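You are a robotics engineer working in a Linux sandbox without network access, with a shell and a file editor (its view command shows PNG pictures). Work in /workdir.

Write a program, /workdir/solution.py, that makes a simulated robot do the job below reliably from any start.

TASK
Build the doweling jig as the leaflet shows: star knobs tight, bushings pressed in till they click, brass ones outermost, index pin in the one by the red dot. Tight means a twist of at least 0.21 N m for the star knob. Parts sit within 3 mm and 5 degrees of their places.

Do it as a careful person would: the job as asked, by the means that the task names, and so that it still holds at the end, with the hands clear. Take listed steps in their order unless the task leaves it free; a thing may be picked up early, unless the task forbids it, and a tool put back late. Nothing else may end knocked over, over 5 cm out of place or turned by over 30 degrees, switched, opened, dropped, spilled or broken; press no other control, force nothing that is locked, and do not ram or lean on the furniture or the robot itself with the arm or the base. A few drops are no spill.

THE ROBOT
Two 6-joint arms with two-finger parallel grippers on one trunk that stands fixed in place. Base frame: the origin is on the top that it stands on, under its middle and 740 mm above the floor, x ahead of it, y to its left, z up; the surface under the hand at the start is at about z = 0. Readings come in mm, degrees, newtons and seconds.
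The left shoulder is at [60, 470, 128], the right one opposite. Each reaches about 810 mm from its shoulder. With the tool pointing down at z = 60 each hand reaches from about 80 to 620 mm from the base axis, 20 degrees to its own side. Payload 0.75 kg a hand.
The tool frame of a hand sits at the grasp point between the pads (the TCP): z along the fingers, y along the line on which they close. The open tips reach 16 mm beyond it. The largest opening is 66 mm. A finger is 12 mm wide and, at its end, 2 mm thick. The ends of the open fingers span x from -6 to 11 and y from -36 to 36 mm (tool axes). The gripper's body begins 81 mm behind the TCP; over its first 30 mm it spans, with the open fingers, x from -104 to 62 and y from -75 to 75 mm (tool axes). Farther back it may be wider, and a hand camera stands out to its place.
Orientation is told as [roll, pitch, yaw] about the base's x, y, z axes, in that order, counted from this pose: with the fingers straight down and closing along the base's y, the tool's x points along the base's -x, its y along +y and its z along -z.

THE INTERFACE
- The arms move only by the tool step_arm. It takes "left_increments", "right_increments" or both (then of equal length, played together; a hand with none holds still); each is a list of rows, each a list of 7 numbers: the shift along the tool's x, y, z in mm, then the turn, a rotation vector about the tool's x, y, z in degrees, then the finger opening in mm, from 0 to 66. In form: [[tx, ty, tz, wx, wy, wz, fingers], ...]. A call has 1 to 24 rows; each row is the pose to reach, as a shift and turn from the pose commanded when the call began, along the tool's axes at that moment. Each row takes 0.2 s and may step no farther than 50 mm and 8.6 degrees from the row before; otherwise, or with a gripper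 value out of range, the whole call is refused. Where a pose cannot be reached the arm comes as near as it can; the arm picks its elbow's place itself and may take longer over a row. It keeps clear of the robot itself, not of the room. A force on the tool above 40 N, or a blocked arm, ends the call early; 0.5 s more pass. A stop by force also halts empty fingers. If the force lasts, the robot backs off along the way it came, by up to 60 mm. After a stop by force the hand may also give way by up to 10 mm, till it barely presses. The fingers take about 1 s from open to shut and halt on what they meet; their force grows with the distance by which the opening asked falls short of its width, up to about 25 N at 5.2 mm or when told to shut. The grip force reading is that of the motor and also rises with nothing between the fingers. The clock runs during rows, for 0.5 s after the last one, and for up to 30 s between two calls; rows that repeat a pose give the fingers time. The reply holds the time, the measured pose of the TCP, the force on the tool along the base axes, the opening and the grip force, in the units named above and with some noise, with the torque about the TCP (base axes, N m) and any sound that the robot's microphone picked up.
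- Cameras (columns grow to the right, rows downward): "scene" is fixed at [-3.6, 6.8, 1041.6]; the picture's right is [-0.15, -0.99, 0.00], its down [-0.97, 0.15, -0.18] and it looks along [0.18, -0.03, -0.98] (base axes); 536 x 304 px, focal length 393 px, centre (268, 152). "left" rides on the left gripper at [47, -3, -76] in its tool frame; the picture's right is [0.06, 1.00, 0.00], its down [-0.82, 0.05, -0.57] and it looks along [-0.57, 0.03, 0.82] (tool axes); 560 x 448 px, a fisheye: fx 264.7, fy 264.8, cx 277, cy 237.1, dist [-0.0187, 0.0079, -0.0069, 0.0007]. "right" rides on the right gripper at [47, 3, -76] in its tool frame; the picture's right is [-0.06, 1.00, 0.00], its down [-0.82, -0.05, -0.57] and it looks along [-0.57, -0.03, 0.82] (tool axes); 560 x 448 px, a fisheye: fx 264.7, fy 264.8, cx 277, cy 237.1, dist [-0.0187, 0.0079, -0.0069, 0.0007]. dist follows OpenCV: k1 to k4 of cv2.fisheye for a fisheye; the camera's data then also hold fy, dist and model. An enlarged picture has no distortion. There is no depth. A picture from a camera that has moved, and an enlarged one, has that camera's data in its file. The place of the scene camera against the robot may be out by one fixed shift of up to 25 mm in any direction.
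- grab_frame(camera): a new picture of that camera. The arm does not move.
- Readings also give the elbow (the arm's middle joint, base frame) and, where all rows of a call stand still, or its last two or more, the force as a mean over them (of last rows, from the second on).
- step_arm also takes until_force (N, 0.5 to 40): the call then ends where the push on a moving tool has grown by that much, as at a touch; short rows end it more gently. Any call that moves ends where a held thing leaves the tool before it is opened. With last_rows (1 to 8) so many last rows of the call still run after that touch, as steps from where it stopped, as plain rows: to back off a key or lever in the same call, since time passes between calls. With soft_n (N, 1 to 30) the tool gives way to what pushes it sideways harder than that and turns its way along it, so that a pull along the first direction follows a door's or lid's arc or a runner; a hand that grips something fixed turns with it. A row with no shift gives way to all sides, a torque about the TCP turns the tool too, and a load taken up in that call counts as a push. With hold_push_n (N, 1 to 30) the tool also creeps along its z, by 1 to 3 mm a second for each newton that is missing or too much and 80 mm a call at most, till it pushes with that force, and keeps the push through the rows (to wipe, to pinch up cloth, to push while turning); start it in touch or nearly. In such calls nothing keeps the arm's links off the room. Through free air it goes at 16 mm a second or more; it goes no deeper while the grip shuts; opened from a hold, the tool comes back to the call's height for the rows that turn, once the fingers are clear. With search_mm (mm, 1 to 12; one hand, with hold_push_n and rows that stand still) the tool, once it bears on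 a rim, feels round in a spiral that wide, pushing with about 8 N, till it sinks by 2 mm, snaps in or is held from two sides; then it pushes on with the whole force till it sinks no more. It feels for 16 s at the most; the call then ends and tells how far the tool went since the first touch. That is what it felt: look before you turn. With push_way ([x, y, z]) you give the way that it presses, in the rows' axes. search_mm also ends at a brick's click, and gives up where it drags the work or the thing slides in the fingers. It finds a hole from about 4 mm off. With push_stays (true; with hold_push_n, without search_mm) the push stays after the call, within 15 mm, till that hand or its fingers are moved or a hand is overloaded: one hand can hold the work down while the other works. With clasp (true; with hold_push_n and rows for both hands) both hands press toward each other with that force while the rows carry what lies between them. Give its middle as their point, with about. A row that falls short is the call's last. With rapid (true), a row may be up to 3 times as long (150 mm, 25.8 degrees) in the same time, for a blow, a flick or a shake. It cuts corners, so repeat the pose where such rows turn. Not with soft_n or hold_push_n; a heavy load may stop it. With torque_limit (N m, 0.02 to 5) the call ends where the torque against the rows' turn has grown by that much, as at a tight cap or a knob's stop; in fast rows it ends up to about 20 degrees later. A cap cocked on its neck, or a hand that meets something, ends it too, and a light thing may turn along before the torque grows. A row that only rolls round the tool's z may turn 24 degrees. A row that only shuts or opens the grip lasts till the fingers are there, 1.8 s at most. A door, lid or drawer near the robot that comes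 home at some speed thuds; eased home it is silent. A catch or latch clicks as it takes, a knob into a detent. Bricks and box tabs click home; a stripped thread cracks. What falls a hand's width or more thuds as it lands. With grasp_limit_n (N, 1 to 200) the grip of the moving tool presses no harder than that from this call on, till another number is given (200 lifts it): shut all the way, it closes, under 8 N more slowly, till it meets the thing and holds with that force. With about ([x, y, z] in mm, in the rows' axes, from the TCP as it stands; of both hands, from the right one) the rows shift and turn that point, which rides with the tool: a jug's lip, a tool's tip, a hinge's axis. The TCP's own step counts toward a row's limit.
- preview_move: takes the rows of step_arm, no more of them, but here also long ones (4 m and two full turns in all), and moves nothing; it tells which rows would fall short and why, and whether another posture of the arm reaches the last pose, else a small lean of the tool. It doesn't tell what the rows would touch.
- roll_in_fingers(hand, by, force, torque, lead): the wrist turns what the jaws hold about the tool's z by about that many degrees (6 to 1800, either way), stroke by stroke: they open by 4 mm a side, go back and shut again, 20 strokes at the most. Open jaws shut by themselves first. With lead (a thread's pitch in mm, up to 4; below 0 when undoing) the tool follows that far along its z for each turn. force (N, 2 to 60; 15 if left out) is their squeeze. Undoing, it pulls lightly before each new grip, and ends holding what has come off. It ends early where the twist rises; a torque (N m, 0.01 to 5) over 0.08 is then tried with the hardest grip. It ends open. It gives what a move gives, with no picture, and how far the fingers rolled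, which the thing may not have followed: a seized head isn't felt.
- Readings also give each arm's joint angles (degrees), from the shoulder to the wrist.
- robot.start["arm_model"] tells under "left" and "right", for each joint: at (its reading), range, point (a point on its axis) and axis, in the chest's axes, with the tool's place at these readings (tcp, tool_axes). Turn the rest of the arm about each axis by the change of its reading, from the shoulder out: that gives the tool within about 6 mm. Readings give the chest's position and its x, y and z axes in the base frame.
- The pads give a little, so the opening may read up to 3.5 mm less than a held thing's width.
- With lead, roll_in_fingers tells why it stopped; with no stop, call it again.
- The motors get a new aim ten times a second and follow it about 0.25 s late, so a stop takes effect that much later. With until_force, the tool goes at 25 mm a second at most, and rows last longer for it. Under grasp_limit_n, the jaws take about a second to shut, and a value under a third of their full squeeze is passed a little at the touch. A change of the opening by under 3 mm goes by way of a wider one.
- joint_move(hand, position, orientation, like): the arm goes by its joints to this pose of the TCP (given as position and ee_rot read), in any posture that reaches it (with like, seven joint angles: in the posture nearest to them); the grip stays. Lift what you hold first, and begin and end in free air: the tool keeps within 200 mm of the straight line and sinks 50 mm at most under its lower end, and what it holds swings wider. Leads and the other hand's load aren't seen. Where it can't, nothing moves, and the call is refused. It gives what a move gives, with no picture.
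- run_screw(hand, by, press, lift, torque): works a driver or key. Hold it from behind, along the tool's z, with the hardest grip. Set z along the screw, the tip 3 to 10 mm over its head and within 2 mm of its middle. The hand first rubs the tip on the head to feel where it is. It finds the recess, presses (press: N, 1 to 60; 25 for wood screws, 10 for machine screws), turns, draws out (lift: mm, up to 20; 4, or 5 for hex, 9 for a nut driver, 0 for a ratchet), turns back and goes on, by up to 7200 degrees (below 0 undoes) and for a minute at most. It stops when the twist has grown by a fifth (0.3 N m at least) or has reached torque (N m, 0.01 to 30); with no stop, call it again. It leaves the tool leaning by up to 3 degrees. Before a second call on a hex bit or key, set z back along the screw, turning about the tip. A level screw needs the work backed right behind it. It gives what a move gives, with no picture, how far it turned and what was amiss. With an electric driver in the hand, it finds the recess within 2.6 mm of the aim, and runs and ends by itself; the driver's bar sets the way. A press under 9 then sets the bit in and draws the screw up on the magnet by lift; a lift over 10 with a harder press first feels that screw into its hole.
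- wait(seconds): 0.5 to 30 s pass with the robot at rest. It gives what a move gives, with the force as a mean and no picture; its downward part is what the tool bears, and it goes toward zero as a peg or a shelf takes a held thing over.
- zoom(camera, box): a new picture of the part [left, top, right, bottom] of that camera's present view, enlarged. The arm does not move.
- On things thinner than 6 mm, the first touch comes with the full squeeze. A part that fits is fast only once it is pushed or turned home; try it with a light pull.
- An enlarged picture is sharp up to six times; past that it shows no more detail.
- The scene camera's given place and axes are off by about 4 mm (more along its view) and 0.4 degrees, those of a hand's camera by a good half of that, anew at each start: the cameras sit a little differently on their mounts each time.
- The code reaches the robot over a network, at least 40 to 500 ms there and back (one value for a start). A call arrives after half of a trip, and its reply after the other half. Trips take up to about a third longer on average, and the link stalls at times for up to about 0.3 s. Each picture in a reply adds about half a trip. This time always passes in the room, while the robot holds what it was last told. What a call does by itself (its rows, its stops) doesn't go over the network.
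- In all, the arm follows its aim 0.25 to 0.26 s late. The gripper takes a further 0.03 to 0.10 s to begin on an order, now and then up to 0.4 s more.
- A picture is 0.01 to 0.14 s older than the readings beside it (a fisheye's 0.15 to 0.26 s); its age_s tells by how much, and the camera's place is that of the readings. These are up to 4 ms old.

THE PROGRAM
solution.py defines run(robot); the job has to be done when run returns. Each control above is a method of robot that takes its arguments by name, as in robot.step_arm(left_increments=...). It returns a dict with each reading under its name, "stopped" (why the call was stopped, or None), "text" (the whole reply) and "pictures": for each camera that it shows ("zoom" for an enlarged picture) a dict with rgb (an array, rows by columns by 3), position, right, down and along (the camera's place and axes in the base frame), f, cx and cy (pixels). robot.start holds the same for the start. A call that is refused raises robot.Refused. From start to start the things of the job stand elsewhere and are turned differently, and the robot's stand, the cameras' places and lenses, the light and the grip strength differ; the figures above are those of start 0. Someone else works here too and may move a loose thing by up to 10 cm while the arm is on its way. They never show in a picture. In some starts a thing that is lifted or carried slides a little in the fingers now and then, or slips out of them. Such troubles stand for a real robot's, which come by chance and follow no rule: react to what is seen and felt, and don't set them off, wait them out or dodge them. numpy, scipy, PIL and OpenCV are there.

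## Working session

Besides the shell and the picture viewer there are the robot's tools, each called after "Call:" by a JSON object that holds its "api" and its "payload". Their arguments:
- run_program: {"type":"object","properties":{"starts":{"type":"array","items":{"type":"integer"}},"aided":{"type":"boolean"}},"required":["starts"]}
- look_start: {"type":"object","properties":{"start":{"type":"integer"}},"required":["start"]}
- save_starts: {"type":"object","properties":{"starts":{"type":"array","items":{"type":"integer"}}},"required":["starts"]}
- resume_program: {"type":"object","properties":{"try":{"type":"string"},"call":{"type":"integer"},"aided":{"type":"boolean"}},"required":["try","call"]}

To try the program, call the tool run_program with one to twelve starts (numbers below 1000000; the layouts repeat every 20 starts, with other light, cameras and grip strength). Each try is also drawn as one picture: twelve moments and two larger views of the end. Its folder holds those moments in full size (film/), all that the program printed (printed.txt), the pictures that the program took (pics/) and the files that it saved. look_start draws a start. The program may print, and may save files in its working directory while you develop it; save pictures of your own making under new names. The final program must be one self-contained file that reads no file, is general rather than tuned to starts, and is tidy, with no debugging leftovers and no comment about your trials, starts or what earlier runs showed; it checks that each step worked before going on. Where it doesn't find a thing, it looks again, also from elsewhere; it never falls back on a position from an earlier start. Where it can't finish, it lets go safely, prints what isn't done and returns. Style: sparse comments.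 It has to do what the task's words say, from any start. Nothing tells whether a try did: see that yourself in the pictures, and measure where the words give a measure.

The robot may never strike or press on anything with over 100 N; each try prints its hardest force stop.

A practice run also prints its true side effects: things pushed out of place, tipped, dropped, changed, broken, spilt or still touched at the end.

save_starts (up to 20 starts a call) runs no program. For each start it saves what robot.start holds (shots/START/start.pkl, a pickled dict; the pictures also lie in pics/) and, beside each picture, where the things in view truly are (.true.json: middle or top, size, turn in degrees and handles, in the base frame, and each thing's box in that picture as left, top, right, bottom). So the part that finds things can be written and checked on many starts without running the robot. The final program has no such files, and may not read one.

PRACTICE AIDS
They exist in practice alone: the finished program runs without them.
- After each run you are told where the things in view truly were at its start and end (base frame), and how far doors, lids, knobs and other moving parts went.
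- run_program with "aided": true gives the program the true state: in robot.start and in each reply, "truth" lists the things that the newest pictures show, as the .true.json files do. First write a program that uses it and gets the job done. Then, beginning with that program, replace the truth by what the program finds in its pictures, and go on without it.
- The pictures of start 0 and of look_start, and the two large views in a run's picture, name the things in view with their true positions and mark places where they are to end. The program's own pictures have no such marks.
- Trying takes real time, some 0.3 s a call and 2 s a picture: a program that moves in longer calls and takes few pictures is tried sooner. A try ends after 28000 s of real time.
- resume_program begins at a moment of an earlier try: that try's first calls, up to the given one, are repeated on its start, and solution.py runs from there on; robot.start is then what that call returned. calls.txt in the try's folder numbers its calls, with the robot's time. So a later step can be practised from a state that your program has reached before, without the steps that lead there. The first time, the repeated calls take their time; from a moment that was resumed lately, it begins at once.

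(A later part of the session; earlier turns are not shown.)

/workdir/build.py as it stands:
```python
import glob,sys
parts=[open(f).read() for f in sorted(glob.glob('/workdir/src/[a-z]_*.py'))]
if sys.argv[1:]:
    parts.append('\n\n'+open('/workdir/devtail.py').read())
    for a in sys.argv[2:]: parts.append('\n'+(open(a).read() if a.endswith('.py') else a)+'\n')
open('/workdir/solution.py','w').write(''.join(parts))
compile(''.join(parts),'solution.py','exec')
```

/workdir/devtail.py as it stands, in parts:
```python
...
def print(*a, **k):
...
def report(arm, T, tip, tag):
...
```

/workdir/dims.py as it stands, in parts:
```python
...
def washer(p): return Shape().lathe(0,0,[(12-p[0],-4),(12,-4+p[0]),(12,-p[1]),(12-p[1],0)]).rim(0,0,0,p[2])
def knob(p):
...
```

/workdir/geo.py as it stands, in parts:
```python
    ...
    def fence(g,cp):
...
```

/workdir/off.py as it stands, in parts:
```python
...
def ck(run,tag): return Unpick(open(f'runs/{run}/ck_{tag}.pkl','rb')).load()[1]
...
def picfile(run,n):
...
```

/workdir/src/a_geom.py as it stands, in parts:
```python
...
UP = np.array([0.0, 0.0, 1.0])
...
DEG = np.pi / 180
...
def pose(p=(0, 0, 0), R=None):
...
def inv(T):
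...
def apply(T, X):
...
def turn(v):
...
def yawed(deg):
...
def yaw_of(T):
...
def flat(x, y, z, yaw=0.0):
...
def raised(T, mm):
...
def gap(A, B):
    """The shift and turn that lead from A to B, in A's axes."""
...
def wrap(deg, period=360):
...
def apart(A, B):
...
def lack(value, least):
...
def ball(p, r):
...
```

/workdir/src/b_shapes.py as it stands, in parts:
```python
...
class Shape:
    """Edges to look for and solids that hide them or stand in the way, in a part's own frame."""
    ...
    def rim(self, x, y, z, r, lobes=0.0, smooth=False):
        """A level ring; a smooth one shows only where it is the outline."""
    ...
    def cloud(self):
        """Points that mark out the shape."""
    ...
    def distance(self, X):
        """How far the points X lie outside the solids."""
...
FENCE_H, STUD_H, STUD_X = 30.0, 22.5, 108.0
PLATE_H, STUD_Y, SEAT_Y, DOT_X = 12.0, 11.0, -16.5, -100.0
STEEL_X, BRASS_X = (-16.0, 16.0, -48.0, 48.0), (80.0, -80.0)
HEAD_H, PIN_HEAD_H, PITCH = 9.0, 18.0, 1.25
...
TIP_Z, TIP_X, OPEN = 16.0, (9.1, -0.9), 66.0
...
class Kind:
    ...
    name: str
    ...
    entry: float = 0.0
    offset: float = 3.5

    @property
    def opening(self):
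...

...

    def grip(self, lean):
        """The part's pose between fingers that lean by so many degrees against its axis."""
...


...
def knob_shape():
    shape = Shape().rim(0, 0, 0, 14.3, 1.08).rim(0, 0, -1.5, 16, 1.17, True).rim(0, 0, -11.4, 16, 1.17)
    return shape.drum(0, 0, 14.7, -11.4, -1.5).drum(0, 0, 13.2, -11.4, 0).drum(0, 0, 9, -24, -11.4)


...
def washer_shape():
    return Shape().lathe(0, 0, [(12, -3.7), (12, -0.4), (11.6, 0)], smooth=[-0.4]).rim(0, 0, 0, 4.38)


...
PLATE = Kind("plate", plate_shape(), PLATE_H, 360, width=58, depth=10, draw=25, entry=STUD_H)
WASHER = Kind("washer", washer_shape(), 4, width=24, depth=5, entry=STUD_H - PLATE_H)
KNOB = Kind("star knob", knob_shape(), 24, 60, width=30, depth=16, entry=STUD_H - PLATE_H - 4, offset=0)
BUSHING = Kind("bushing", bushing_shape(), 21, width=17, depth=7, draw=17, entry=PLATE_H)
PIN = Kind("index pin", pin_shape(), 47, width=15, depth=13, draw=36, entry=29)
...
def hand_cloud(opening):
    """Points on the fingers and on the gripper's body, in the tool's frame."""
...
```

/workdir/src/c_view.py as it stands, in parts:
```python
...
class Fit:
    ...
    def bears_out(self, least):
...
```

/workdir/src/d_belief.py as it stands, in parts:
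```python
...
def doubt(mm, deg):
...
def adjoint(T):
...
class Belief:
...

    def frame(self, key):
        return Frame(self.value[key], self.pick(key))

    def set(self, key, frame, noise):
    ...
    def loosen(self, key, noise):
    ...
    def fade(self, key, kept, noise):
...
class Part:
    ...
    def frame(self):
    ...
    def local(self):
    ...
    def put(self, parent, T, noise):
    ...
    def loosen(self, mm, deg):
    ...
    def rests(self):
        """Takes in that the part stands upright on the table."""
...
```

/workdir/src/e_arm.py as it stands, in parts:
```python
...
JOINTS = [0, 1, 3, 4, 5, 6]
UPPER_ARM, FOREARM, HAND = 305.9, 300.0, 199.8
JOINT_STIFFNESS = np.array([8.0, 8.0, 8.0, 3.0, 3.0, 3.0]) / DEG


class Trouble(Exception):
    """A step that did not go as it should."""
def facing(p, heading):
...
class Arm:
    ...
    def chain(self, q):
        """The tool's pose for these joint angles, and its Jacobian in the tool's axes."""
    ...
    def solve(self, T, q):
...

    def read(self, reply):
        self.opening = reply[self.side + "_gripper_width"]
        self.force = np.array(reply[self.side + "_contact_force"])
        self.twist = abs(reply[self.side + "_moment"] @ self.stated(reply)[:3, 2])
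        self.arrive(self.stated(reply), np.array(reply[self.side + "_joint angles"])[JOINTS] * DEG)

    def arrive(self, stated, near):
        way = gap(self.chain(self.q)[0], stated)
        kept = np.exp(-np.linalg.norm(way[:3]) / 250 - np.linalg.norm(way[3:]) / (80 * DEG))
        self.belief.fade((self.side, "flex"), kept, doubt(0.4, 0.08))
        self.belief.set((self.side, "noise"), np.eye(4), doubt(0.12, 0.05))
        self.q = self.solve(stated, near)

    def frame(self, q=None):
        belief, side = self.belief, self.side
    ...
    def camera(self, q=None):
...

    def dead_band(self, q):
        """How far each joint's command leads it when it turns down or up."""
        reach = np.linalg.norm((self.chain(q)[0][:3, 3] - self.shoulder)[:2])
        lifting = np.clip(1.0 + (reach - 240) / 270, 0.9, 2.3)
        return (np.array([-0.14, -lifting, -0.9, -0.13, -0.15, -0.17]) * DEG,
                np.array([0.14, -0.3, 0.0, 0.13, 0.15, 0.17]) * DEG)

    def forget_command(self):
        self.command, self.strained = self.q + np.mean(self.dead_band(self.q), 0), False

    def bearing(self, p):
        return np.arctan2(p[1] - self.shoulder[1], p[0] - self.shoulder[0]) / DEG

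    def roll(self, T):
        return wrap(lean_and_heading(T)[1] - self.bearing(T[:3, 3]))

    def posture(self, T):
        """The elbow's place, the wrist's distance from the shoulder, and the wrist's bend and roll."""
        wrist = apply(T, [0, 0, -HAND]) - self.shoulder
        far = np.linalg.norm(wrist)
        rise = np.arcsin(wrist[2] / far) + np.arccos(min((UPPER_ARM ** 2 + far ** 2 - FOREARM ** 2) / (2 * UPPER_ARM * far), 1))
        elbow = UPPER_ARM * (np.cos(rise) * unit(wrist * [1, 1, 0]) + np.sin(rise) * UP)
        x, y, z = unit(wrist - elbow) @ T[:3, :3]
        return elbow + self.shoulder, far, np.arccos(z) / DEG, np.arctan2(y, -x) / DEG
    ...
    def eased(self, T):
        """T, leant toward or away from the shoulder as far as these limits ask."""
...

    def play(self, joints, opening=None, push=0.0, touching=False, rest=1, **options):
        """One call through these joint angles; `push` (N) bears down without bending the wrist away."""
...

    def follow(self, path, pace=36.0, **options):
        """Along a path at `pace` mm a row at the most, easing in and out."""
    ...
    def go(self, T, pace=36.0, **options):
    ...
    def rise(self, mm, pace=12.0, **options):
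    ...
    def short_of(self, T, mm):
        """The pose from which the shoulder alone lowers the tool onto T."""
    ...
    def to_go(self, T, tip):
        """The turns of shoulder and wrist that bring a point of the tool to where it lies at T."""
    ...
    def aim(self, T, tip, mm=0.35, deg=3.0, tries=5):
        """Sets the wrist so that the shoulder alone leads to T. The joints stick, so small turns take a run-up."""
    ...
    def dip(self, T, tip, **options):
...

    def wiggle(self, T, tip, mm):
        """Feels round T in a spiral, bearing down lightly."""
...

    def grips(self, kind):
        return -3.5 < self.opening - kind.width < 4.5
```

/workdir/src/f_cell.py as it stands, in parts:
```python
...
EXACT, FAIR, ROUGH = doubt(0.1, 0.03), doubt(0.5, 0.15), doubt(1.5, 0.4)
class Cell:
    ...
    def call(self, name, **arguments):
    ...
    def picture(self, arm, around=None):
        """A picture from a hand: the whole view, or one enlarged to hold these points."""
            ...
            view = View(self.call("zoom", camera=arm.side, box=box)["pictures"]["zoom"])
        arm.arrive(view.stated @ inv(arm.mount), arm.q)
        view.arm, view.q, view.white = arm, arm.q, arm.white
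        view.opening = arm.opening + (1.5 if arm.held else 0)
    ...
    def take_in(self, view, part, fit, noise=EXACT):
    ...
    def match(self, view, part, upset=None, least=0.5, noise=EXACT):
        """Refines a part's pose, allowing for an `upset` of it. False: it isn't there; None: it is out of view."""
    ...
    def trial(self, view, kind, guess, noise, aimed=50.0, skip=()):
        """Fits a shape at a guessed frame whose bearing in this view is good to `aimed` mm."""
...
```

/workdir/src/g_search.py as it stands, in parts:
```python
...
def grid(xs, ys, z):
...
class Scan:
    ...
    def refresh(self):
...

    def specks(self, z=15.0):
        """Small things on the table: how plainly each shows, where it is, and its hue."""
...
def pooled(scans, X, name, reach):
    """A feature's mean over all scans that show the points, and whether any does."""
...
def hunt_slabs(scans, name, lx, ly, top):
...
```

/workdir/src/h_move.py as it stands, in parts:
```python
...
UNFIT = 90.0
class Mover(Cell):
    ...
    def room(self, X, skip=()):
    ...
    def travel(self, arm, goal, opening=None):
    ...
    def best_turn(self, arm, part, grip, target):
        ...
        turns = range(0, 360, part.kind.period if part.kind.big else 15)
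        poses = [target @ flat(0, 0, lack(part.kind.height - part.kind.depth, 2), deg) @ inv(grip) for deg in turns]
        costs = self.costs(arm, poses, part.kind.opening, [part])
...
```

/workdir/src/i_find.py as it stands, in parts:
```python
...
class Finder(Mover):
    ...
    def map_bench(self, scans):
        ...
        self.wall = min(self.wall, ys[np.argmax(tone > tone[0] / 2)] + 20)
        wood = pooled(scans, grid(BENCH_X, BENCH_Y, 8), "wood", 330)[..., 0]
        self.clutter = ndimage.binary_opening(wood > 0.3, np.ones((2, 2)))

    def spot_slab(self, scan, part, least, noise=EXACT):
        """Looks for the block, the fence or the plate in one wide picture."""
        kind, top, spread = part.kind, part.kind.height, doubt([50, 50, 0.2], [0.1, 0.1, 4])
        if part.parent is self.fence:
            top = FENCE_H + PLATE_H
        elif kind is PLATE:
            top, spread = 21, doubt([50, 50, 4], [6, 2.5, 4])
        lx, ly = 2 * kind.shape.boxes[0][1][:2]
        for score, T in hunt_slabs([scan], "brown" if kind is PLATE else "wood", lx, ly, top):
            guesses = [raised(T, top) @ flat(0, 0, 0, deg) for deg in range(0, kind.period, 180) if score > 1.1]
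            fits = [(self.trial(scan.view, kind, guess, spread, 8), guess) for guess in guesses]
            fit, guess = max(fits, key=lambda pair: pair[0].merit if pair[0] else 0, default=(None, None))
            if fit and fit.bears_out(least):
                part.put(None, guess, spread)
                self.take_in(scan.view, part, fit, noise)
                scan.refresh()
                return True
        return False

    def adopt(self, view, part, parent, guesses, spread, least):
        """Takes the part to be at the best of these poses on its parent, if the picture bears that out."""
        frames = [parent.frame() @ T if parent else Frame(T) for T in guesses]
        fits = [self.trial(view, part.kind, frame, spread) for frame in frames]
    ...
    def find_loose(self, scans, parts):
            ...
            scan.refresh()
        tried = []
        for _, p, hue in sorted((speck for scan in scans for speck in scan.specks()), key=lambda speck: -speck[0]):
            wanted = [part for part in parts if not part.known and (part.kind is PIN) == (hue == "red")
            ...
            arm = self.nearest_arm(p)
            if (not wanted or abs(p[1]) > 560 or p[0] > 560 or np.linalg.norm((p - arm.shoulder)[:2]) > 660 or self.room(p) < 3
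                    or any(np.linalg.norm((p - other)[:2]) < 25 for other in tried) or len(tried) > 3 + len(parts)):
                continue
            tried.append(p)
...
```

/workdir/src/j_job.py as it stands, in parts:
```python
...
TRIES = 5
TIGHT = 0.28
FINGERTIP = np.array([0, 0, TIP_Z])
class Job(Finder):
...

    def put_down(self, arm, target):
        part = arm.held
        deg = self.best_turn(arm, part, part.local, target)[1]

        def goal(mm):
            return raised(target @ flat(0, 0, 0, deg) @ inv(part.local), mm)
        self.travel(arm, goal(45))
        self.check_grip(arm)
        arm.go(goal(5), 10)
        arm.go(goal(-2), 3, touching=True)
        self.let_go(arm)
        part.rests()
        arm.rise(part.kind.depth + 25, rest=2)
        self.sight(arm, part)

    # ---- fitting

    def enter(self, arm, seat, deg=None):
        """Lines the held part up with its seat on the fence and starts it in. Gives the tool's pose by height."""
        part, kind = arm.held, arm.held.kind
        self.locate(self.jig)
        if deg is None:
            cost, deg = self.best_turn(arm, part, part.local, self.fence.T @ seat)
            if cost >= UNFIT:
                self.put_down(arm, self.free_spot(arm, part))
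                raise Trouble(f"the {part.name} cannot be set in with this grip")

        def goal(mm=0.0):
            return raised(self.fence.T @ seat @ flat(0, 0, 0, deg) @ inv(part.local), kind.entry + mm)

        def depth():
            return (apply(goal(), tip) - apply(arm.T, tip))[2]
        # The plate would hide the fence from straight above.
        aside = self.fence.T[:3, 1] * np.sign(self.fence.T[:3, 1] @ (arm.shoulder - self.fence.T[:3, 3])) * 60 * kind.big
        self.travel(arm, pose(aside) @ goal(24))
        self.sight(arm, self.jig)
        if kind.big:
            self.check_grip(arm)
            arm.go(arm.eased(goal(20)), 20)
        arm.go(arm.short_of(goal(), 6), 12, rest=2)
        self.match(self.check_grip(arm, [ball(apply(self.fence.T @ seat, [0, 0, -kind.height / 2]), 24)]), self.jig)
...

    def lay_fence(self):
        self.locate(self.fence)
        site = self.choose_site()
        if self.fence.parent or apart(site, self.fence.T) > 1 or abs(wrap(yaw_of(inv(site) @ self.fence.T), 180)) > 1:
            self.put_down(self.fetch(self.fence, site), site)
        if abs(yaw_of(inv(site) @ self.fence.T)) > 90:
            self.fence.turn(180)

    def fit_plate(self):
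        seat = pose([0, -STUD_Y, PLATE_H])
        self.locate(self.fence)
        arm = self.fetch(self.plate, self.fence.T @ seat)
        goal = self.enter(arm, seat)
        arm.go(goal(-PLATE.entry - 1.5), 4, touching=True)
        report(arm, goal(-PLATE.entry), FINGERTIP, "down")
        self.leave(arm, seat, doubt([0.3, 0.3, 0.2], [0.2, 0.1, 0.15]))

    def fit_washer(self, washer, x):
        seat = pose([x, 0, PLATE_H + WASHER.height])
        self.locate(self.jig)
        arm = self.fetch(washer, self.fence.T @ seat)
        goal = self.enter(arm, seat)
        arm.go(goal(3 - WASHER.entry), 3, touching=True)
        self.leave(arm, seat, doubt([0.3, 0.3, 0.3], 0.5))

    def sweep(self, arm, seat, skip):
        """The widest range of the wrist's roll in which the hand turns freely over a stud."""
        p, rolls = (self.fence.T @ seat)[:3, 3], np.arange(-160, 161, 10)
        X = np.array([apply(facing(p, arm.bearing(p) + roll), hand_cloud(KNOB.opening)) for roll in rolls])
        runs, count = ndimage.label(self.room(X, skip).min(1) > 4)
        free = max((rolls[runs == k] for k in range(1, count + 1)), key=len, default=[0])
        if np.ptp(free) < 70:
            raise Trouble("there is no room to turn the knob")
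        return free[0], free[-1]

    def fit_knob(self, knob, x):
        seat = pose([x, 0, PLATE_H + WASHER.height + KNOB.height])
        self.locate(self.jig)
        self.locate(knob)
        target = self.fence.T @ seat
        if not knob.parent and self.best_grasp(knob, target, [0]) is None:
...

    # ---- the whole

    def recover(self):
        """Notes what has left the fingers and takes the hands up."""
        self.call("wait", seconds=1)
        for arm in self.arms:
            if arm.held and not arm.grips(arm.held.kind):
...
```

View /workdir/view/a.png

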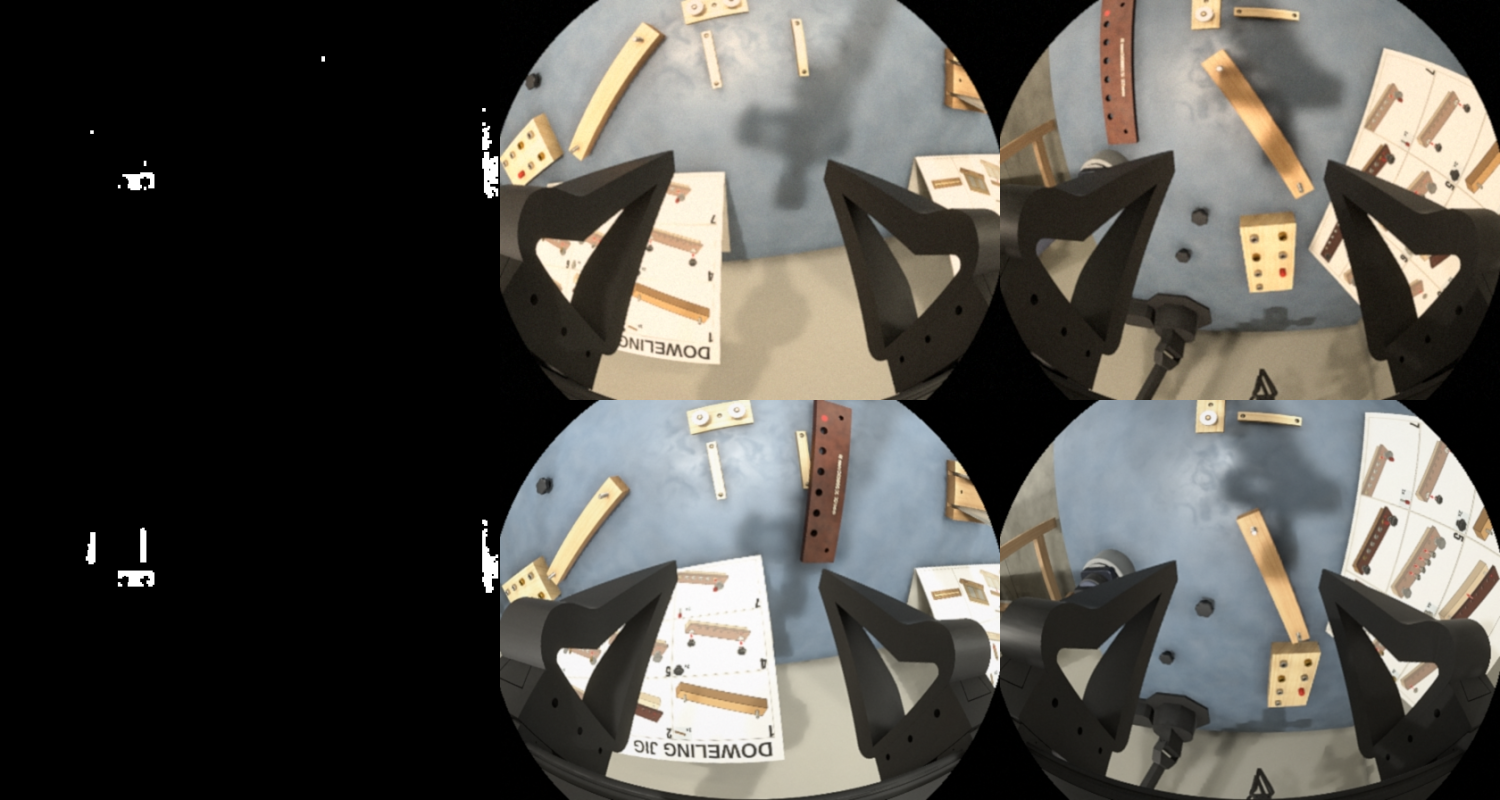

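```bash
cd /workdir && python jl.py 015_start52 162 179 | cut -c1-220; python jl.py 015_start45 186 197 | cut -c1-220; python jl.py 015_start45 246 255 | cut -c1-220; sed -n '165,168p' runs/015_start52/calls.txt
```

```text
162 r 2 cmd [0. 0. 0. 0. 0. 0. 0.] q [  57.9   44.7   52.1    3.4   82.5 -146. ] p [344.7, 5.0, 64.4] F [1.0, 0.9, 0.8] Mz 0.03 w 30.0 
163 r 24 cmd [  0.   0.   1.   0.   0. 299.   0.] q [ 58.2  44.6  52.5   3.4  82.2 152.7] p [341.3, 6.7, 63.5] F [-3.1, -4.3, 0.1] Mz 0.03 w 28.1 
164 r 18 cmd [   0.    0.    0.    0.    0. -300.   45.] q [  58.1   44.7   52.2    3.3   82.4 -146.6] p [342.7, 6.4, 64.3] F [3.4, 6.3, 3.3] Mz -0.01 w 45.1 
165 r 2 cmd [0. 0. 0. 0. 0. 0. 0.] q [  57.9   44.7   52.2    3.3   82.3 -146.8] p [344.9, 4.8, 64.0] F [2.6, 3.0, 2.9] Mz 0.01 w 31.4 
166 r 24 cmd [  0.   0.   1.   0.   0. 299.   0.] q [ 58.4  44.5  52.4   3.4  81.7 121.9] p [340.9, 9.0, 64.2] F [4.3, 6.8, 1.9] Mz -0.11 w 31.4 stopped in row 22 (right hand): the torq
167 r 2 cmd [-1.  -0.9  4.3  0.4 -0.3  0.   0. ] q [ 58.4  44.5  52.5   3.4  81.6 121.5] p [340.9, 9.0, 64.1] F [-4.2, -5.7, 0.9] Mz -0.1 w 31.4 
168 r 3 cmd [0. 0. 0. 0. 0. 4. 0.] q [ 58.4  44.5  52.5   3.3  81.7 123.7] p [340.9, 8.8, 64.0] F [-7.3, -13.8, 0.4] Mz 0.14 w 31.4 
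169 r 3 cmd [0. 0. 0. 0. 0. 4. 0.] q [ 58.4  44.6  52.5   3.3  81.7 127.3] p [340.9, 8.9, 64.0] F [-2.5, -3.3, 2.8] Mz 0.19 w 31.4 
170 r 3 cmd [0. 0. 0. 0. 0. 4. 0.] q [ 58.4  44.6  52.4   3.3  81.7 131.4] p [340.8, 9.0, 63.9] F [3.7, 4.1, 3.8] Mz 0.23 w 31.4 
171 r 3 cmd [0. 0. 0. 0. 0. 4. 0.] q [ 58.5  44.6  52.5   3.3  81.9 135.3] p [340.0, 8.5, 63.8] F [-10.5, -18.5, 0.3] Mz 0.17 w 31.4 
172 r 3 cmd [0. 0. 0. 0. 0. 4. 0.] q [ 58.5  44.8  52.    3.3  82.2 139.4] p [340.2, 9.0, 63.8] F [6.2, 9.9, 8.6] Mz 0.29 w 31.4 
173 r 3 cmd [0. 0. 0. 0. 0. 4. 0.] q [ 58.5  44.6  52.4   3.3  81.6 143.3] p [340.3, 9.9, 63.7] F [-4.7, -8.2, 0.0] Mz 0.19 w 31.4 
174 r 3 cmd [0. 0. 0. 0. 0. 4. 0.] q [ 58.6  44.6  52.4   3.3  81.7 147.2] p [339.9, 9.5, 63.6] F [-8.0, -10.8, -0.5] Mz 0.25 w 31.4 
175 r 18 cmd [   0.    0.    0.    0.    0. -300.   45.] q [  58.4   44.7   52.7    3.2   81.6 -151. ] p [340.7, 7.9, 61.1] F [6.8, 11.5, 2.4] Mz 0.0 w 45.1 
176 r 2 cmd [0. 0. 0. 0. 0. 0. 0.] q [  58.4   44.7   52.8    3.2   81.6 -151. ] p [341.1, 7.5, 61.1] F [-0.4, -0.6, 0.4] Mz -0.01 w 31.1 
177 r 3 cmd [0. 0. 0. 0. 0. 4. 0.] q [  58.4   44.7   52.8    3.2   81.6 -149.3] p [341.2, 7.4, 61.1] F [-1.7, -5.4, 0.1] Mz 0.36 w 31.1 
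178 r 2 cmd [ 0.  0.  0.  0.  0.  0. 45.] q [  58.4   44.7   52.8    3.2   81.6 -147.2] p [341.1, 7.5, 61.1] F [-4.8, -7.4, -1.2] Mz -0.01 w 44.8 
179 r 9 cmd [  0.2  -3.3 -46.6   0.7   1.2  -1.2  45. ] q [  58.4   43.7   48.4    3.1   87.  -147.8] p [340.4, 7.0, 93.4] F [2.1, 3.1, -5.1] Mz 0.0 w 44.8 
186 r 10 cmd [   0.    0.    0.    0.    0. -120.   45.] q [  61.    31.    76.6    1.2   73.6 -120. ] p [292.9, -41.9, 64.0] F [-0.3, -0.7, 1.3] Mz -0.02 w 45.4 
187 r 2 cmd [0. 0. 0. 0. 0. 0. 0.] q [  61.    31.    76.6    1.2   73.4 -120. ] p [292.9, -41.0, 64.0] F [1.9, 3.9, 3.3] Mz 0.03 w 26.6 
188 r 11 cmd [  0.    0.    0.4   0.    0.  119.8   0. ] q [ 61.   31.1  76.5   1.4  73.6 -14.6] p [292.1, -41.0, 63.9] F [3.0, 5.6, 0.6] Mz -0.19 w 26.2 stopped in row 10 (right hand): the torq
189 r 2 cmd [ 1.2  0.2  3.5 -0.1  0.5  0.   0. ] q [ 61.   31.1  76.6   1.5  73.6 -14.8] p [291.9, -41.4, 63.6] F [-3.7, -5.7, -0.6] Mz -0.14 w 26.2 
190 r 3 cmd [0. 0. 0. 0. 0. 4. 0.] q [ 61.   31.1  76.6   1.5  73.7 -12.8] p [291.8, -41.4, 63.5] F [1.2, -1.1, 4.7] Mz 0.17 w 26.2 
191 r 3 cmd [0. 0. 0. 0. 0. 4. 0.] q [61.  31.1 76.6  1.5 73.7 -9.4] p [291.7, -41.3, 63.4] F [-3.0, -6.0, 0.4] Mz 0.2 w 26.2 
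192 r 10 cmd [   0.    0.    0.    0.    0. -120.   45.] q [  61.    31.1   76.7    1.3   73.4 -127.3] p [292.3, -41.4, 62.6] F [-1.7, -3.0, 0.8] Mz -0.03 w 45.4 
193 r 2 cmd [0. 0. 0. 0. 0. 0. 0.] q [  61.1   31.1   76.7    1.3   73.6 -127.5] p [291.4, -41.8, 62.9] F [-4.4, -9.3, -0.4] Mz -0.01 w 26.2 
194 r 3 cmd [0. 0. 0. 0. 0. 4. 0.] q [  61.1   31.1   76.7    1.2   73.6 -125.1] p [291.4, -41.7, 62.8] F [2.3, 2.4, 2.4] Mz 0.26 w 26.2 
195 r 3 cmd [0. 0. 0. 0. 0. 4. 0.] q [  61.1   31.1   76.7    1.3   73.6 -122. ] p [291.4, -41.7, 62.8] F [1.5, 1.3, 3.0] Mz 0.35 w 26.2 
196 r 2 cmd [ 0.  0.  0.  0.  0.  0. 45.] q [  61.1   31.1   76.7    1.6   73.6 -119.9] p [290.6, -41.3, 62.5] F [0.0, 0.7, 0.7] Mz 0.03 w 45.4 
197 r 9 cmd [ -0.4  -1.2 -45.3   1.1   0.6  -1.3  45. ] q [  61.    29.6   73.     1.3   78.9 -120.6] p [292.1, -41.4, 94.9] F [1.3, 0.8, -5.9] Mz -0.03 w 45.4 
246 r 13 cmd [   0.    0.    0.    0.    0. -180.   45.] q [ 84.2  42.7  55.4   2.7  83.5 -20.6] p [105.5, 67.1, 67.0] F [0.1, 0.7, -0.5] Mz 0.0 w 44.8 
247 r 2 cmd [0. 0. 0. 0. 0. 0. 0.] q [ 84.2  42.6  55.4   2.9  83.4 -20.8] p [104.5, 67.4, 66.8] F [0.4, 7.6, 1.9] Mz 0.02 w 26.6 
248 r 15 cmd [  0.    0.    0.6   0.    0.  180.    0. ] q [84.2 42.7 55.4  3.1 83.2 99.2] p [104.0, 67.8, 66.4] F [0.2, 5.0, 1.9] Mz -0.14 w 26.6 stopped in row 11 (right hand): the torq
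249 r 2 cmd [-0.5 -1.   4.1  0.5 -0.1  0.   0. ] q [84.2 42.7 55.4  3.1 83.2 98.9] p [104.0, 67.8, 66.4] F [-0.3, 3.6, 3.4] Mz -0.09 w 26.6 
250 r 3 cmd [0. 0. 0. 0. 0. 4. 0.] q [ 84.2  42.7  55.4   3.   83.2 100.9] p [103.9, 67.8, 66.4] F [-0.5, -8.7, 1.1] Mz 0.14 w 26.6 
251 r 3 cmd [0. 0. 0. 0. 0. 4. 0.] q [ 84.3  42.8  55.3   2.9  83.3 104.9] p [103.9, 67.9, 66.3] F [0.1, -6.5, 1.0] Mz 0.2 w 26.6 
252 r 3 cmd [0. 0. 0. 0. 0. 4. 0.] q [ 84.3  42.7  55.4   2.9  83.2 108.4] p [103.9, 68.0, 66.3] F [1.6, 13.9, 9.0] Mz 0.25 w 26.6 
253 r 3 cmd [0. 0. 0. 0. 0. 4. 0.] q [ 84.2  42.9  55.1   3.   83.4 111.9] p [103.9, 68.1, 66.3] F [0.8, 1.2, 6.5] Mz 0.37 w 26.6 
254 r 2 cmd [ 0.  0.  0.  0.  0.  0. 45.] q [ 84.3  42.8  55.4   2.9  83.  114.3] p [104.0, 68.3, 64.9] F [1.1, 8.8, 3.5] Mz 0.03 w 44.5 
255 r 9 cmd [  2.4   0.3 -47.6  -1.6   0.6  -0.9  45. ] q [ 84.2  41.9  51.1   3.   88.5 113.6] p [104.1, 67.4, 96.4] F [0.1, 2.8, -6.4] Mz -0.03 w 44.5 
165 376.6 s step_arm
166 384.7 s step_arm
167 385.8 s step_arm
168 387.2 s step_arm
```

```bash
cd /workdir && cat > ed.py <<'E'
def sub(f,a,b):
    f=[x for x in __import__('glob').glob('/workdir/src/%s_*.py'%f)][0] if len(f)==1 else f
    s=open(f).read(); assert s.count(a)==1,(f,a[:70],s.count(a)); open(f,'w').write(s.replace(a,b))
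def cut(f,a,b,new):
    f=[x for x in __import__('glob').glob('/workdir/src/%s_*.py'%f)][0] if len(f)==1 else f
    s=open(f).read(); assert s.count(a)==1,(f,a,s.count(a)); i=s.index(a); j=s.index(b,i+1) if b else len(s); open(f,'w').write(s[:i]+new+s[j:])
E
python - <<'E'
from ed import *
cut('e','    def dead_band(','    def bearing(','''    def dead_band(self, q):
        """The middle and half the width of the range in which each joint's command leaves it stuck."""
        reach = np.linalg.norm((self.chain(q)[0][:3, 3] - self.shoulder)[:2])
        load = reach / 500 * bool(self.held and self.held.kind.big)
        low = -np.array([0.12, np.clip(reach / 232 - 0.12, 0.75, 2.3) + 0.4 * load, 0.92, 0.1, 0.14 + 0.15 * load, 0.17])
        high = np.array([0.12, -0.17 - 0.27 * load, -0.04, 0.1, 0.14 + 0.1 * load, 0.17])
        return (high + low) / 2 * DEG, (high - low) / 2 * DEG

    def forget_command(self):
        self.command = self.q + self.dead_band(self.q)[0]
        self.vague = np.diag(np.array([0.2, 0.4, 0.4, 0.2, 0.4, 1.0]) * DEG) ** 2

    def send(self, rows, command, options):
        """Rows count from the robot's last command, which is known only by how the joints followed."""
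        reply = self.cell.call("step_arm", **{self.side + "_increments": np.array(rows).tolist()}, **options)
        (A, before), (B, after) = self.chain(self.command), self.chain(command)
        carry = np.linalg.solve(after, adjoint(inv(B) @ A) @ before)
        self.command, self.vague = command, carry @ self.vague @ carry.T + (0.01 * DEG) ** 2 * np.eye(6)
        if reply["stopped"] or "hold_push_n" in options:
            self.forget_command()
        return reply

''')
cut('e','    def play(','    def follow(','''    def play(self, joints, opening=None, then=None, push=0.0, touching=False, rest=1, **options):
        """One call through these joint angles, after which the fingers may go to `then`.
        `push` (N) bears down without bending the wrist away."""
        self.asked = self.asked if opening is None else opening
        joints, origin, rows, way = np.array([self.q, *joints]), inv(self.chain(self.command)[0]), [], np.zeros(6)
        for k, q in enumerate(joints[1:], 1):
            change = q - joints[k - 1]
            change = np.where(abs(change) > 0.04 * DEG, change, joints[-1] - joints[k - 1])
            way = np.where(abs(change) > 0.06 * DEG, np.sign(change), way)
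            (T, J), (middle, half) = self.chain(q), self.dead_band(q)
            bear = J[:3].T @ -T[2, :3] * push / 1000 / JOINT_STIFFNESS
            lag = middle + half * np.where(way, way, np.sign(bear) * (abs(bear) > 0.05 * DEG))
            step = gap(np.eye(4), origin @ self.chain(q + lag + bear)[0])
            rows.append([*step[:3], *step[3:] / DEG, self.asked])
        self.asked = self.asked if then is None else then
        reply = self.send(rows + [[*rows[-1][:6], self.asked]] * rest, q + lag + bear, options)
        moved = (way != 0) & (np.ptp(joints, axis=0) > 0.4 * DEG)
        if moved.any() and not (touching or push or reply["stopped"]):
            gain = self.vague[:, moved] @ np.linalg.inv((self.vague + SCATTER)[moved][:, moved])
            self.command = self.command + gain @ (self.q + lag - self.command)[moved]
            self.vague = self.vague - gain @ self.vague[moved]
        return reply

''')
cut('e','    def wiggle(','    def grips(','''    def wiggle(self, T, tip, mm, push):
        """Feels round T in a spiral, bearing down."""
        spiral = [pose(mm * min(k / 14, 1) * yawed(k * 45)[0]) @ T for k in range(1, 22)]
        self.play([self.q + self.to_go(step, tip) * [0, 0, 0, 1, 1, 1] for step in spiral + [T]], push=push)

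    def spin(self, deg, rate=24.0, lead=0.0, then=None, **options):
        """Rolls the last joint alone, clockwise as seen from above."""
        rows = [[0, 0, lead * share, 0, 0, deg * share, self.asked]
                for share in np.linspace(0, 1, int(np.ceil(abs(deg) / rate)) + 1)[1:]]
        self.asked = self.asked if then is None else then
        command = self.command + np.eye(6)[5] * deg * DEG * self.chain(self.q)[1][5, 5]
        command = self.solve(self.chain(command)[0] @ pose([0, 0, lead]), command)
        return self.send(rows + rows[-1:] + [[*rows[-1][:6], self.asked]] * 2 * (then is not None), command, options)

    def fingers(self, opening):
        self.play([self.q], then=opening, rest=2)

''')
sub('e','JOINT_STIFFNESS = np.array([8.0, 8.0, 8.0, 3.0, 3.0, 3.0]) / DEG\n','JOINT_STIFFNESS = np.array([8.0, 8.0, 8.0, 3.0, 3.0, 3.0]) / DEG\nSCATTER = np.diag(np.array([0.18, 0.45, 0.4, 0.15, 0.27, 0.25]) * DEG) ** 2\n')
sub('f','        arm.arrive(view.stated @ inv(arm.mount), arm.q)\n','')
cut('e','        self.arrive(self.stated(reply), np','    def frame(','''        way = gap(self.chain(self.q)[0], stated)
        kept = np.exp(-np.linalg.norm(way[:3]) / 250 - np.linalg.norm(way[3:]) / (80 * DEG))
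        self.belief.fade((self.side, "flex"), kept, doubt(0.4, 0.08))
        self.belief.set((self.side, "noise"), np.eye(4), doubt(0.12, 0.05))
        self.q = self.solve(stated, np.array(reply[self.side + "_joint angles"])[JOINTS] * DEG)

''')
sub('e','''    def read(self, reply):
''','''    def read(self, reply):
        stated = self.stated(reply)
''')
sub('e','@ self.stated(reply)[:3, 2])','@ stated[:3, 2])')
sub('b','''shape = Shape().rim(0, 0, 0, 14.3, 1.08).rim(0, 0, -1.5, 16, 1.17, True).rim(0, 0, -11.4, 16, 1.17)''','''shape = Shape().rim(0, 0, 0, 14.22, 1.08).rim(0, 0, -1.5, 15.92, 1.17, True).rim(0, 0, -11.4, 15.92, 1.17)''')
sub('b','[(12, -3.7), (12, -0.4), (11.6, 0)], smooth=[-0.4]).rim(0, 0, 0, 4.38)','[(12.1, -3.7), (12.1, -0.4), (11.7, 0)], smooth=[-0.4]).rim(0, 0, 0, 4.4)')
sub('b','''    def grip(self, lean):''','''    def clearance(self, grip):
        """How far above its seat the part has to stay for the fingertips to keep off what lies below."""
        tips = apply(inv(grip), [(x, 0, TIP_Z) for x in TIP_X])
        return lack(tips[:, 2].min() + self.height - self.sunk, 1.5)

    def grip(self, lean):''')
sub('b','    offset: float = 3.5\n','    offset: float = 3.5\n    sunk: float = 0.0\n')
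sub('b','draw=17, entry=PLATE_H)','draw=17, entry=PLATE_H, sunk=PLATE_H)')
sub('h','flat(0, 0, lack(part.kind.height - part.kind.depth, 2), deg)','flat(0, 0, part.kind.clearance(grip) + 0.5, deg)')
sub('g','def specks(self, z=15.0):','def specks(self, z=6.0):')
sub('i','''        wood = pooled(scans, grid(BENCH_X, BENCH_Y, 8), "wood", 330)[..., 0]
        self.clutter = ndimage.binary_opening(wood > 0.3, np.ones((2, 2)))
''','''        wood, seen = np.moveaxis(pooled(scans, grid(BENCH_X, BENCH_Y, 8), "wood", 330), 2, 0)
        self.clutter = ndimage.binary_opening((seen > 0.9) & (wood > np.median(wood[seen > 0.9]) + 0.5), np.ones((2, 2)))
''')
cut('i','    def spot_slab(','    def adopt(','''    def spot_slab(self, scan, part, least, noise=EXACT):
        """Looks for the block, the fence or the plate in one wide picture."""
        face = self.jig if part is self.fence else part
        kind, top, spread = face.kind, face.kind.height, doubt([50, 50, 0.2], [0.1, 0.1, 4])
        on_part = np.eye(4) if face is part else face.local
        if face is not part:
            top, least = FENCE_H + PLATE_H, least - 0.1
        elif kind is PLATE:
            top, spread = 21, doubt([50, 50, 4], [6, 2.5, 4])
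        lx, ly = 2 * kind.shape.boxes[0][1][:2]
        for score, T in hunt_slabs([scan], "brown" if kind is PLATE else "wood", lx, ly, top):
            guesses = [raised(T, top) @ flat(0, 0, 0, deg) for deg in range(0, kind.period, 180) if score > 1.0]
            fits = [(self.trial(scan.view, kind, guess, spread, 8), guess) for guess in guesses]
            fit, guess = max(fits, key=lambda pair: pair[0].merit if pair[0] else 0, default=(None, None))
            if fit and fit.bears_out(least):
                part.put(None, guess @ inv(on_part), spread)
                self.take_in(scan.view, face, fit, noise)
                scan.refresh()
                return True
        return False

''')
sub('i','''        if fit and fit.bears_out(least):
            part.put(parent, guess, spread)
            self.take_in(view, part, fit)
''','''        if fit and fit.bears_out(least) and self.room(apply(view.arm.camera(view.q).T @ fit.T, -2 * UP), [parent]) > 0:
            part.put(parent, guess, spread)
            self.take_in(view, part, fit)
''')
sub('i','''or self.room(p) < 3
''','''or self.room(p) < 3
                    or clutter[tuple(np.rint((p[:2] - [BENCH_X[0], BENCH_Y[0]]) / 4).astype(int).clip(0))]
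''')
sub('i','''        tried = []
''','''        tried, clutter = [], ndimage.binary_dilation(self.clutter, iterations=3)
''')
cut('j','    def put_down(','    def lay_fence(','''    def put_down(self, arm, target):
        part = arm.held
        deg = self.best_turn(arm, part, part.local, target)[1]

        def goal(mm):
            return raised(target @ flat(0, 0, 0, deg) @ inv(part.local), mm)
        self.travel(arm, goal(45))
        self.check_grip(arm)
        low = part.kind.clearance(part.local)
        for mm, pace in ((low + 6, 8), (low - 2, 3)):
            arm.go(goal(mm), pace, touching=True)
            if arm.T[2, 3] > goal(mm + 6)[2, 3]:
                self.clutter |= part.shape.distance(apply(inv(target), grid(BENCH_X, BENCH_Y, target[2, 3] - 1))) < 0
                raise Trouble(f"something lies under the {part.name}")
        self.let_go(arm)
        part.rests()
        arm.rise(part.kind.depth + 25, rest=2)
        self.sight(arm, part)

    # ---- fitting

    def sight_studs(self, arm, over):
        """The held plate would hide the fence from above, so each stud is looked at from beside it."""
        aside = 80 * np.sign(over[:3, 1] @ (arm.shoulder - over[:3, 3]))
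        for along in (90, -70):
            views = [arm.eased(raised(over @ pose([along, aside, 0]), mm)) for mm in (0, 40, 80)]
            X = np.vstack([hand_cloud(OPEN), apply(arm.held.local, PLATE.shape.cloud())])
            self.travel(arm, max(views, key=lambda T: min(self.room(apply(T, X), [arm.held]).min(), 10)))
            self.sight(arm, self.fence)

    def enter(self, arm, seat, deg=None):
        """Lines the held part up with its seat on the fence and starts it in. Gives the tool's pose by height."""
        part, kind = arm.held, arm.held.kind
        self.locate(self.jig)
        if deg is None:
            cost, deg = self.best_turn(arm, part, part.local, self.fence.T @ seat)
            if cost >= UNFIT:
                self.put_down(arm, self.free_spot(arm, part))
                raise Trouble(f"the {part.name} cannot be set in with this grip")

        def goal(mm=0.0):
            return raised(self.fence.T @ seat @ flat(0, 0, 0, deg) @ inv(part.local), kind.entry + mm)

        def depth():
            return (apply(goal(), tip) - apply(arm.T, tip))[2]
        if kind.big:
            self.sight_studs(arm, goal(24))
        self.travel(arm, arm.eased(goal(24)))
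        if not kind.big:
            self.sight(arm, self.jig)
        arm.go(arm.short_of(goal(), 7), 12, rest=2)
        self.match(self.check_grip(arm, [ball(apply(self.fence.T @ seat, [0, 0, -kind.height / 2]), 24)]), self.jig)
        tip = apply(part.local, [0, 0, -kind.height])
        if np.linalg.norm(gap(arm.T, arm.short_of(goal(), 7))[:3]) > 4 or depth() > -2:
            arm.go(arm.short_of(goal(), 7), 6)
        arm.aim(goal(), tip, 0.45 if kind.big else 0.3, 0.2 if kind.big else 3)
        report(arm, goal(), tip, "aimed")
        arm.dip(goal(-3.5), tip, touching=True)
        report(arm, goal(), tip, "dipped")
        for mm in (1.0, 1.9) * (kind is not KNOB):
            if depth() < 2.2:
                arm.wiggle(goal(), tip, mm, 6 if kind.big else 3)
                report(arm, goal(), tip, "wiggled")
        if depth() < 2.0 and kind is not KNOB:
            self.fence.loosen([1, 1, 0], [0, 0, 0.5])
            raise Trouble(f"the {part.name} did not go in")
        return goal

    def leave(self, arm, seat, play):
        part = arm.held
        self.let_go(arm)
        part.put(self.fence, seat, play)
        self.fence.loosen([1, 1, 0], [0, 0, 0.5])
        arm.rise(part.kind.depth + 18, 8, rest=2)

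    def inspect(self, part):
        """Looks whether a part that was let go sits in its seat."""
        self.locate(self.jig)
        arm = min(self.arms, key=lambda arm: np.linalg.norm((arm.T - part.T)[:3, 3]))
        if np.linalg.norm((arm.T - part.T)[:3, 3]) > 60:
            arm = self.nearest_arm(part.T[:3, 3])
            self.overlook(arm, part.cloud(), part.T[2, 3] + 50)
        self.sight(arm, self.jig)
        if not part.kind.big:
            self.sight(arm, part, None)

''')
cut('j','    def lay_fence(','    # ---- the whole','''    def lay_fence(self):
        for part in (self.fence, self.pin, *self.knobs):
            self.locate(part)
        site = self.choose_site()
        if self.fence.parent or apart(site, self.fence.T) > 1 or abs(wrap(yaw_of(inv(site) @ self.fence.T), 180)) > 1:
            self.put_down(self.fetch(self.fence, site), site)
        if abs(yaw_of(inv(site) @ self.fence.T)) > 90:
            self.fence.turn(180)

    def fit_plate(self):
        seat = pose([0, -STUD_Y, PLATE_H])
        if self.plate.parent is not self.fence:
            self.locate(self.fence)
            arm = self.fetch(self.plate, self.fence.T @ seat)
            goal = self.enter(arm, seat)
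            arm.go(goal(-PLATE.entry - 1.5), 4, touching=True)
            report(arm, goal(-PLATE.entry), FINGERTIP, "down")
            self.leave(arm, seat, doubt([0.3, 0.3, 0.2], [0.2, 0.1, 0.15]))
        self.inspect(self.plate)

    def fit_washer(self, washer, x):
        seat = pose([x, 0, PLATE_H + WASHER.height])
        if washer.parent is not self.fence:
            self.locate(self.jig)
            arm = self.fetch(washer, self.fence.T @ seat)
            goal = self.enter(arm, seat)
            arm.go(goal(WASHER.clearance(washer.local) + 0.5 - WASHER.entry), 3, touching=True)
            self.leave(arm, seat, doubt([0.3, 0.3, 0.3], 0.5))
        self.inspect(washer)

    def sweep(self, arm, seat, skip):
        """The widest range of the wrist's roll in which the hand turns freely over a stud."""
        p, rolls = (self.fence.T @ seat)[:3, 3], np.arange(-160, 161, 10)
        X = np.array([apply(facing(p, arm.bearing(p) + roll), hand_cloud(KNOB.opening)) for roll in rolls])
        runs, count = ndimage.label(self.room(X, skip).min(1) > 4)
        free = max((rolls[runs == k] for k in range(1, count + 1)), key=len, default=[0])
        if np.ptp(free) < 70:
            raise Trouble("there is no room to turn the knob")
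        return free[0], free[-1]

    def fit_knob(self, knob, x):
        seat = pose([x, 0, PLATE_H + WASHER.height + KNOB.height])
        if knob.parent is not self.fence:
            self.locate(self.jig)
            self.locate(knob)
            target = self.fence.T @ seat
            if not knob.parent and self.best_grasp(knob, target, [0]) is None:
                spot = self.free_spot(self.nearest_arm(knob.T[:3, 3]), knob)
                self.put_down(self.fetch(knob, spot), spot)
            arm = self.fetch(knob, target, [0])
            low, high = self.sweep(arm, seat, [knob, *self.washers])
            upright = facing(target[:3, 3], arm.bearing(target[:3, 3]) + high - 4)
            self.enter(arm, seat, yaw_of(inv(target) @ upright @ knob.local))
            self.tighten(arm, low, high)
            swing = adjoint(seat) @ doubt([1.5, 1.5, 0], [0, 0, 3]) @ adjoint(seat).T
            self.belief.loosen(self.fence, swing)
            self.leave(arm, seat @ flat(0, 0, 0, yaw_of(inv(self.fence.T) @ knob.T)), doubt([0.3, 0.3, 1], [0.5, 0.5, 15]))
        self.inspect(knob)

    def tighten(self, arm, low, high):
        """Turns the held knob down stroke by stroke. Near the end the hand bears on it, or the jig would turn along."""
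        turned, steps, bearing = 0.0, 0, 0
        while not (steps > 1 and arm.twist > TIGHT):
            roll = arm.roll(arm.T)
            if turned > 2600 or steps > 16:
                self.let_go(arm)
                raise Trouble("the star knob does not get tight")
            push = 10 + steps // 4 * 4 if steps or turned + roll - low > 1400 else 0
            if roll - low < 12:
                arm.fingers(KNOB.opening)
                arm.spin(-60 * ((high - roll + 5) // 60), then=0)
                bearing, steps = 0, min(steps, 1)
                print("   regrip", arm.T[:3, 3], arm.opening, "idle", round(arm.twist, 2), arm.force)
                continue
            if push != bearing:
                arm.play([arm.q], push=push)
                bearing = push
            if steps:
                arm.spin(3, 1.5)
                steps = steps + 1 if steps < 4 or arm.twist > 0.12 else 0
                print("   step %.2f" % arm.twist, arm.force, arm.T[:3, 3])
            else:
                deg = min(roll - low, 299)
                if arm.spin(deg, 13 if push else 22, lead=deg / 360 * PITCH, torque_limit=0.1)["stopped"]:
                    steps, bearing = 1, 0
                print("   stroke", round(turned + roll - arm.roll(arm.T)), arm.T[:3, 3], "twist %.2f" % arm.twist, arm.force)
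            turned += roll - arm.roll(arm.T)
        print("   tight after", round(turned))

    def fit_bushing(self, bushing, x):
        seat = pose([x, SEAT_Y - STUD_Y, PLATE_H + HEAD_H])
        if bushing.parent is not self.fence:
            self.locate(self.jig)
            arm = self.fetch(bushing, self.fence.T @ seat)
            goal, clicks = self.enter(arm, seat), self.clicks
            arm.go(goal(-9), 3, touching=True)
            for push in (6, 12, 20):
                if self.clicks == clicks:
                    arm.go(goal(-BUSHING.entry), 2, push=push)
                    report(arm, goal(-BUSHING.entry), FINGERTIP, "push %d" % push)
            self.leave(arm, seat, doubt([0.15, 0.15, 1.5], 0.5))
            print("   click", self.clicks - clicks)
        self.inspect(bushing)
        print("   height %.1f" % (bushing.local[2, 3] - seat[2, 3]))

    def fit_pin(self):
        seat = pose([BRASS_X[1], SEAT_Y - STUD_Y, PLATE_H + HEAD_H + PIN_HEAD_H])
        if self.pin.parent is not self.fence:
            self.locate(self.jig)
            arm = self.fetch(self.pin, self.fence.T @ seat)
            goal = self.enter(arm, seat)
            arm.go(goal(-PIN.entry - 1), 3, touching=True)
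            report(arm, goal(-PIN.entry), FINGERTIP, "down")
            self.leave(arm, seat, doubt([0.2, 0.2, 1.5], 0.7))
        self.inspect(self.pin)
        print("   height %.1f" % (self.pin.local[2, 3] - seat[2, 3]))

''')
sub('j','TIGHT = 0.28','TIGHT = 0.35')
sub('j','''        self.call("wait", seconds=1)
''','''        self.call("wait", seconds=0.5)
''')
E
grep -n "strained\|arrive\|wait=" src/*.py; python - <<'E'
exec(open('/workdir/off.py').read())
for t in ('59','88_r'):
    j=ck('015_start47',t); print(j.plate.T[:3,3],yaw_of(j.plate.T))
print(picfile('015_start47',62))
E
python build.py dev
```

```text
[416.71 400.1   13.82] 69.86338291827298
[207.17 -51.52  65.4 ] 30.09810071810445
runs/015_start47/pics/079_left.png
```

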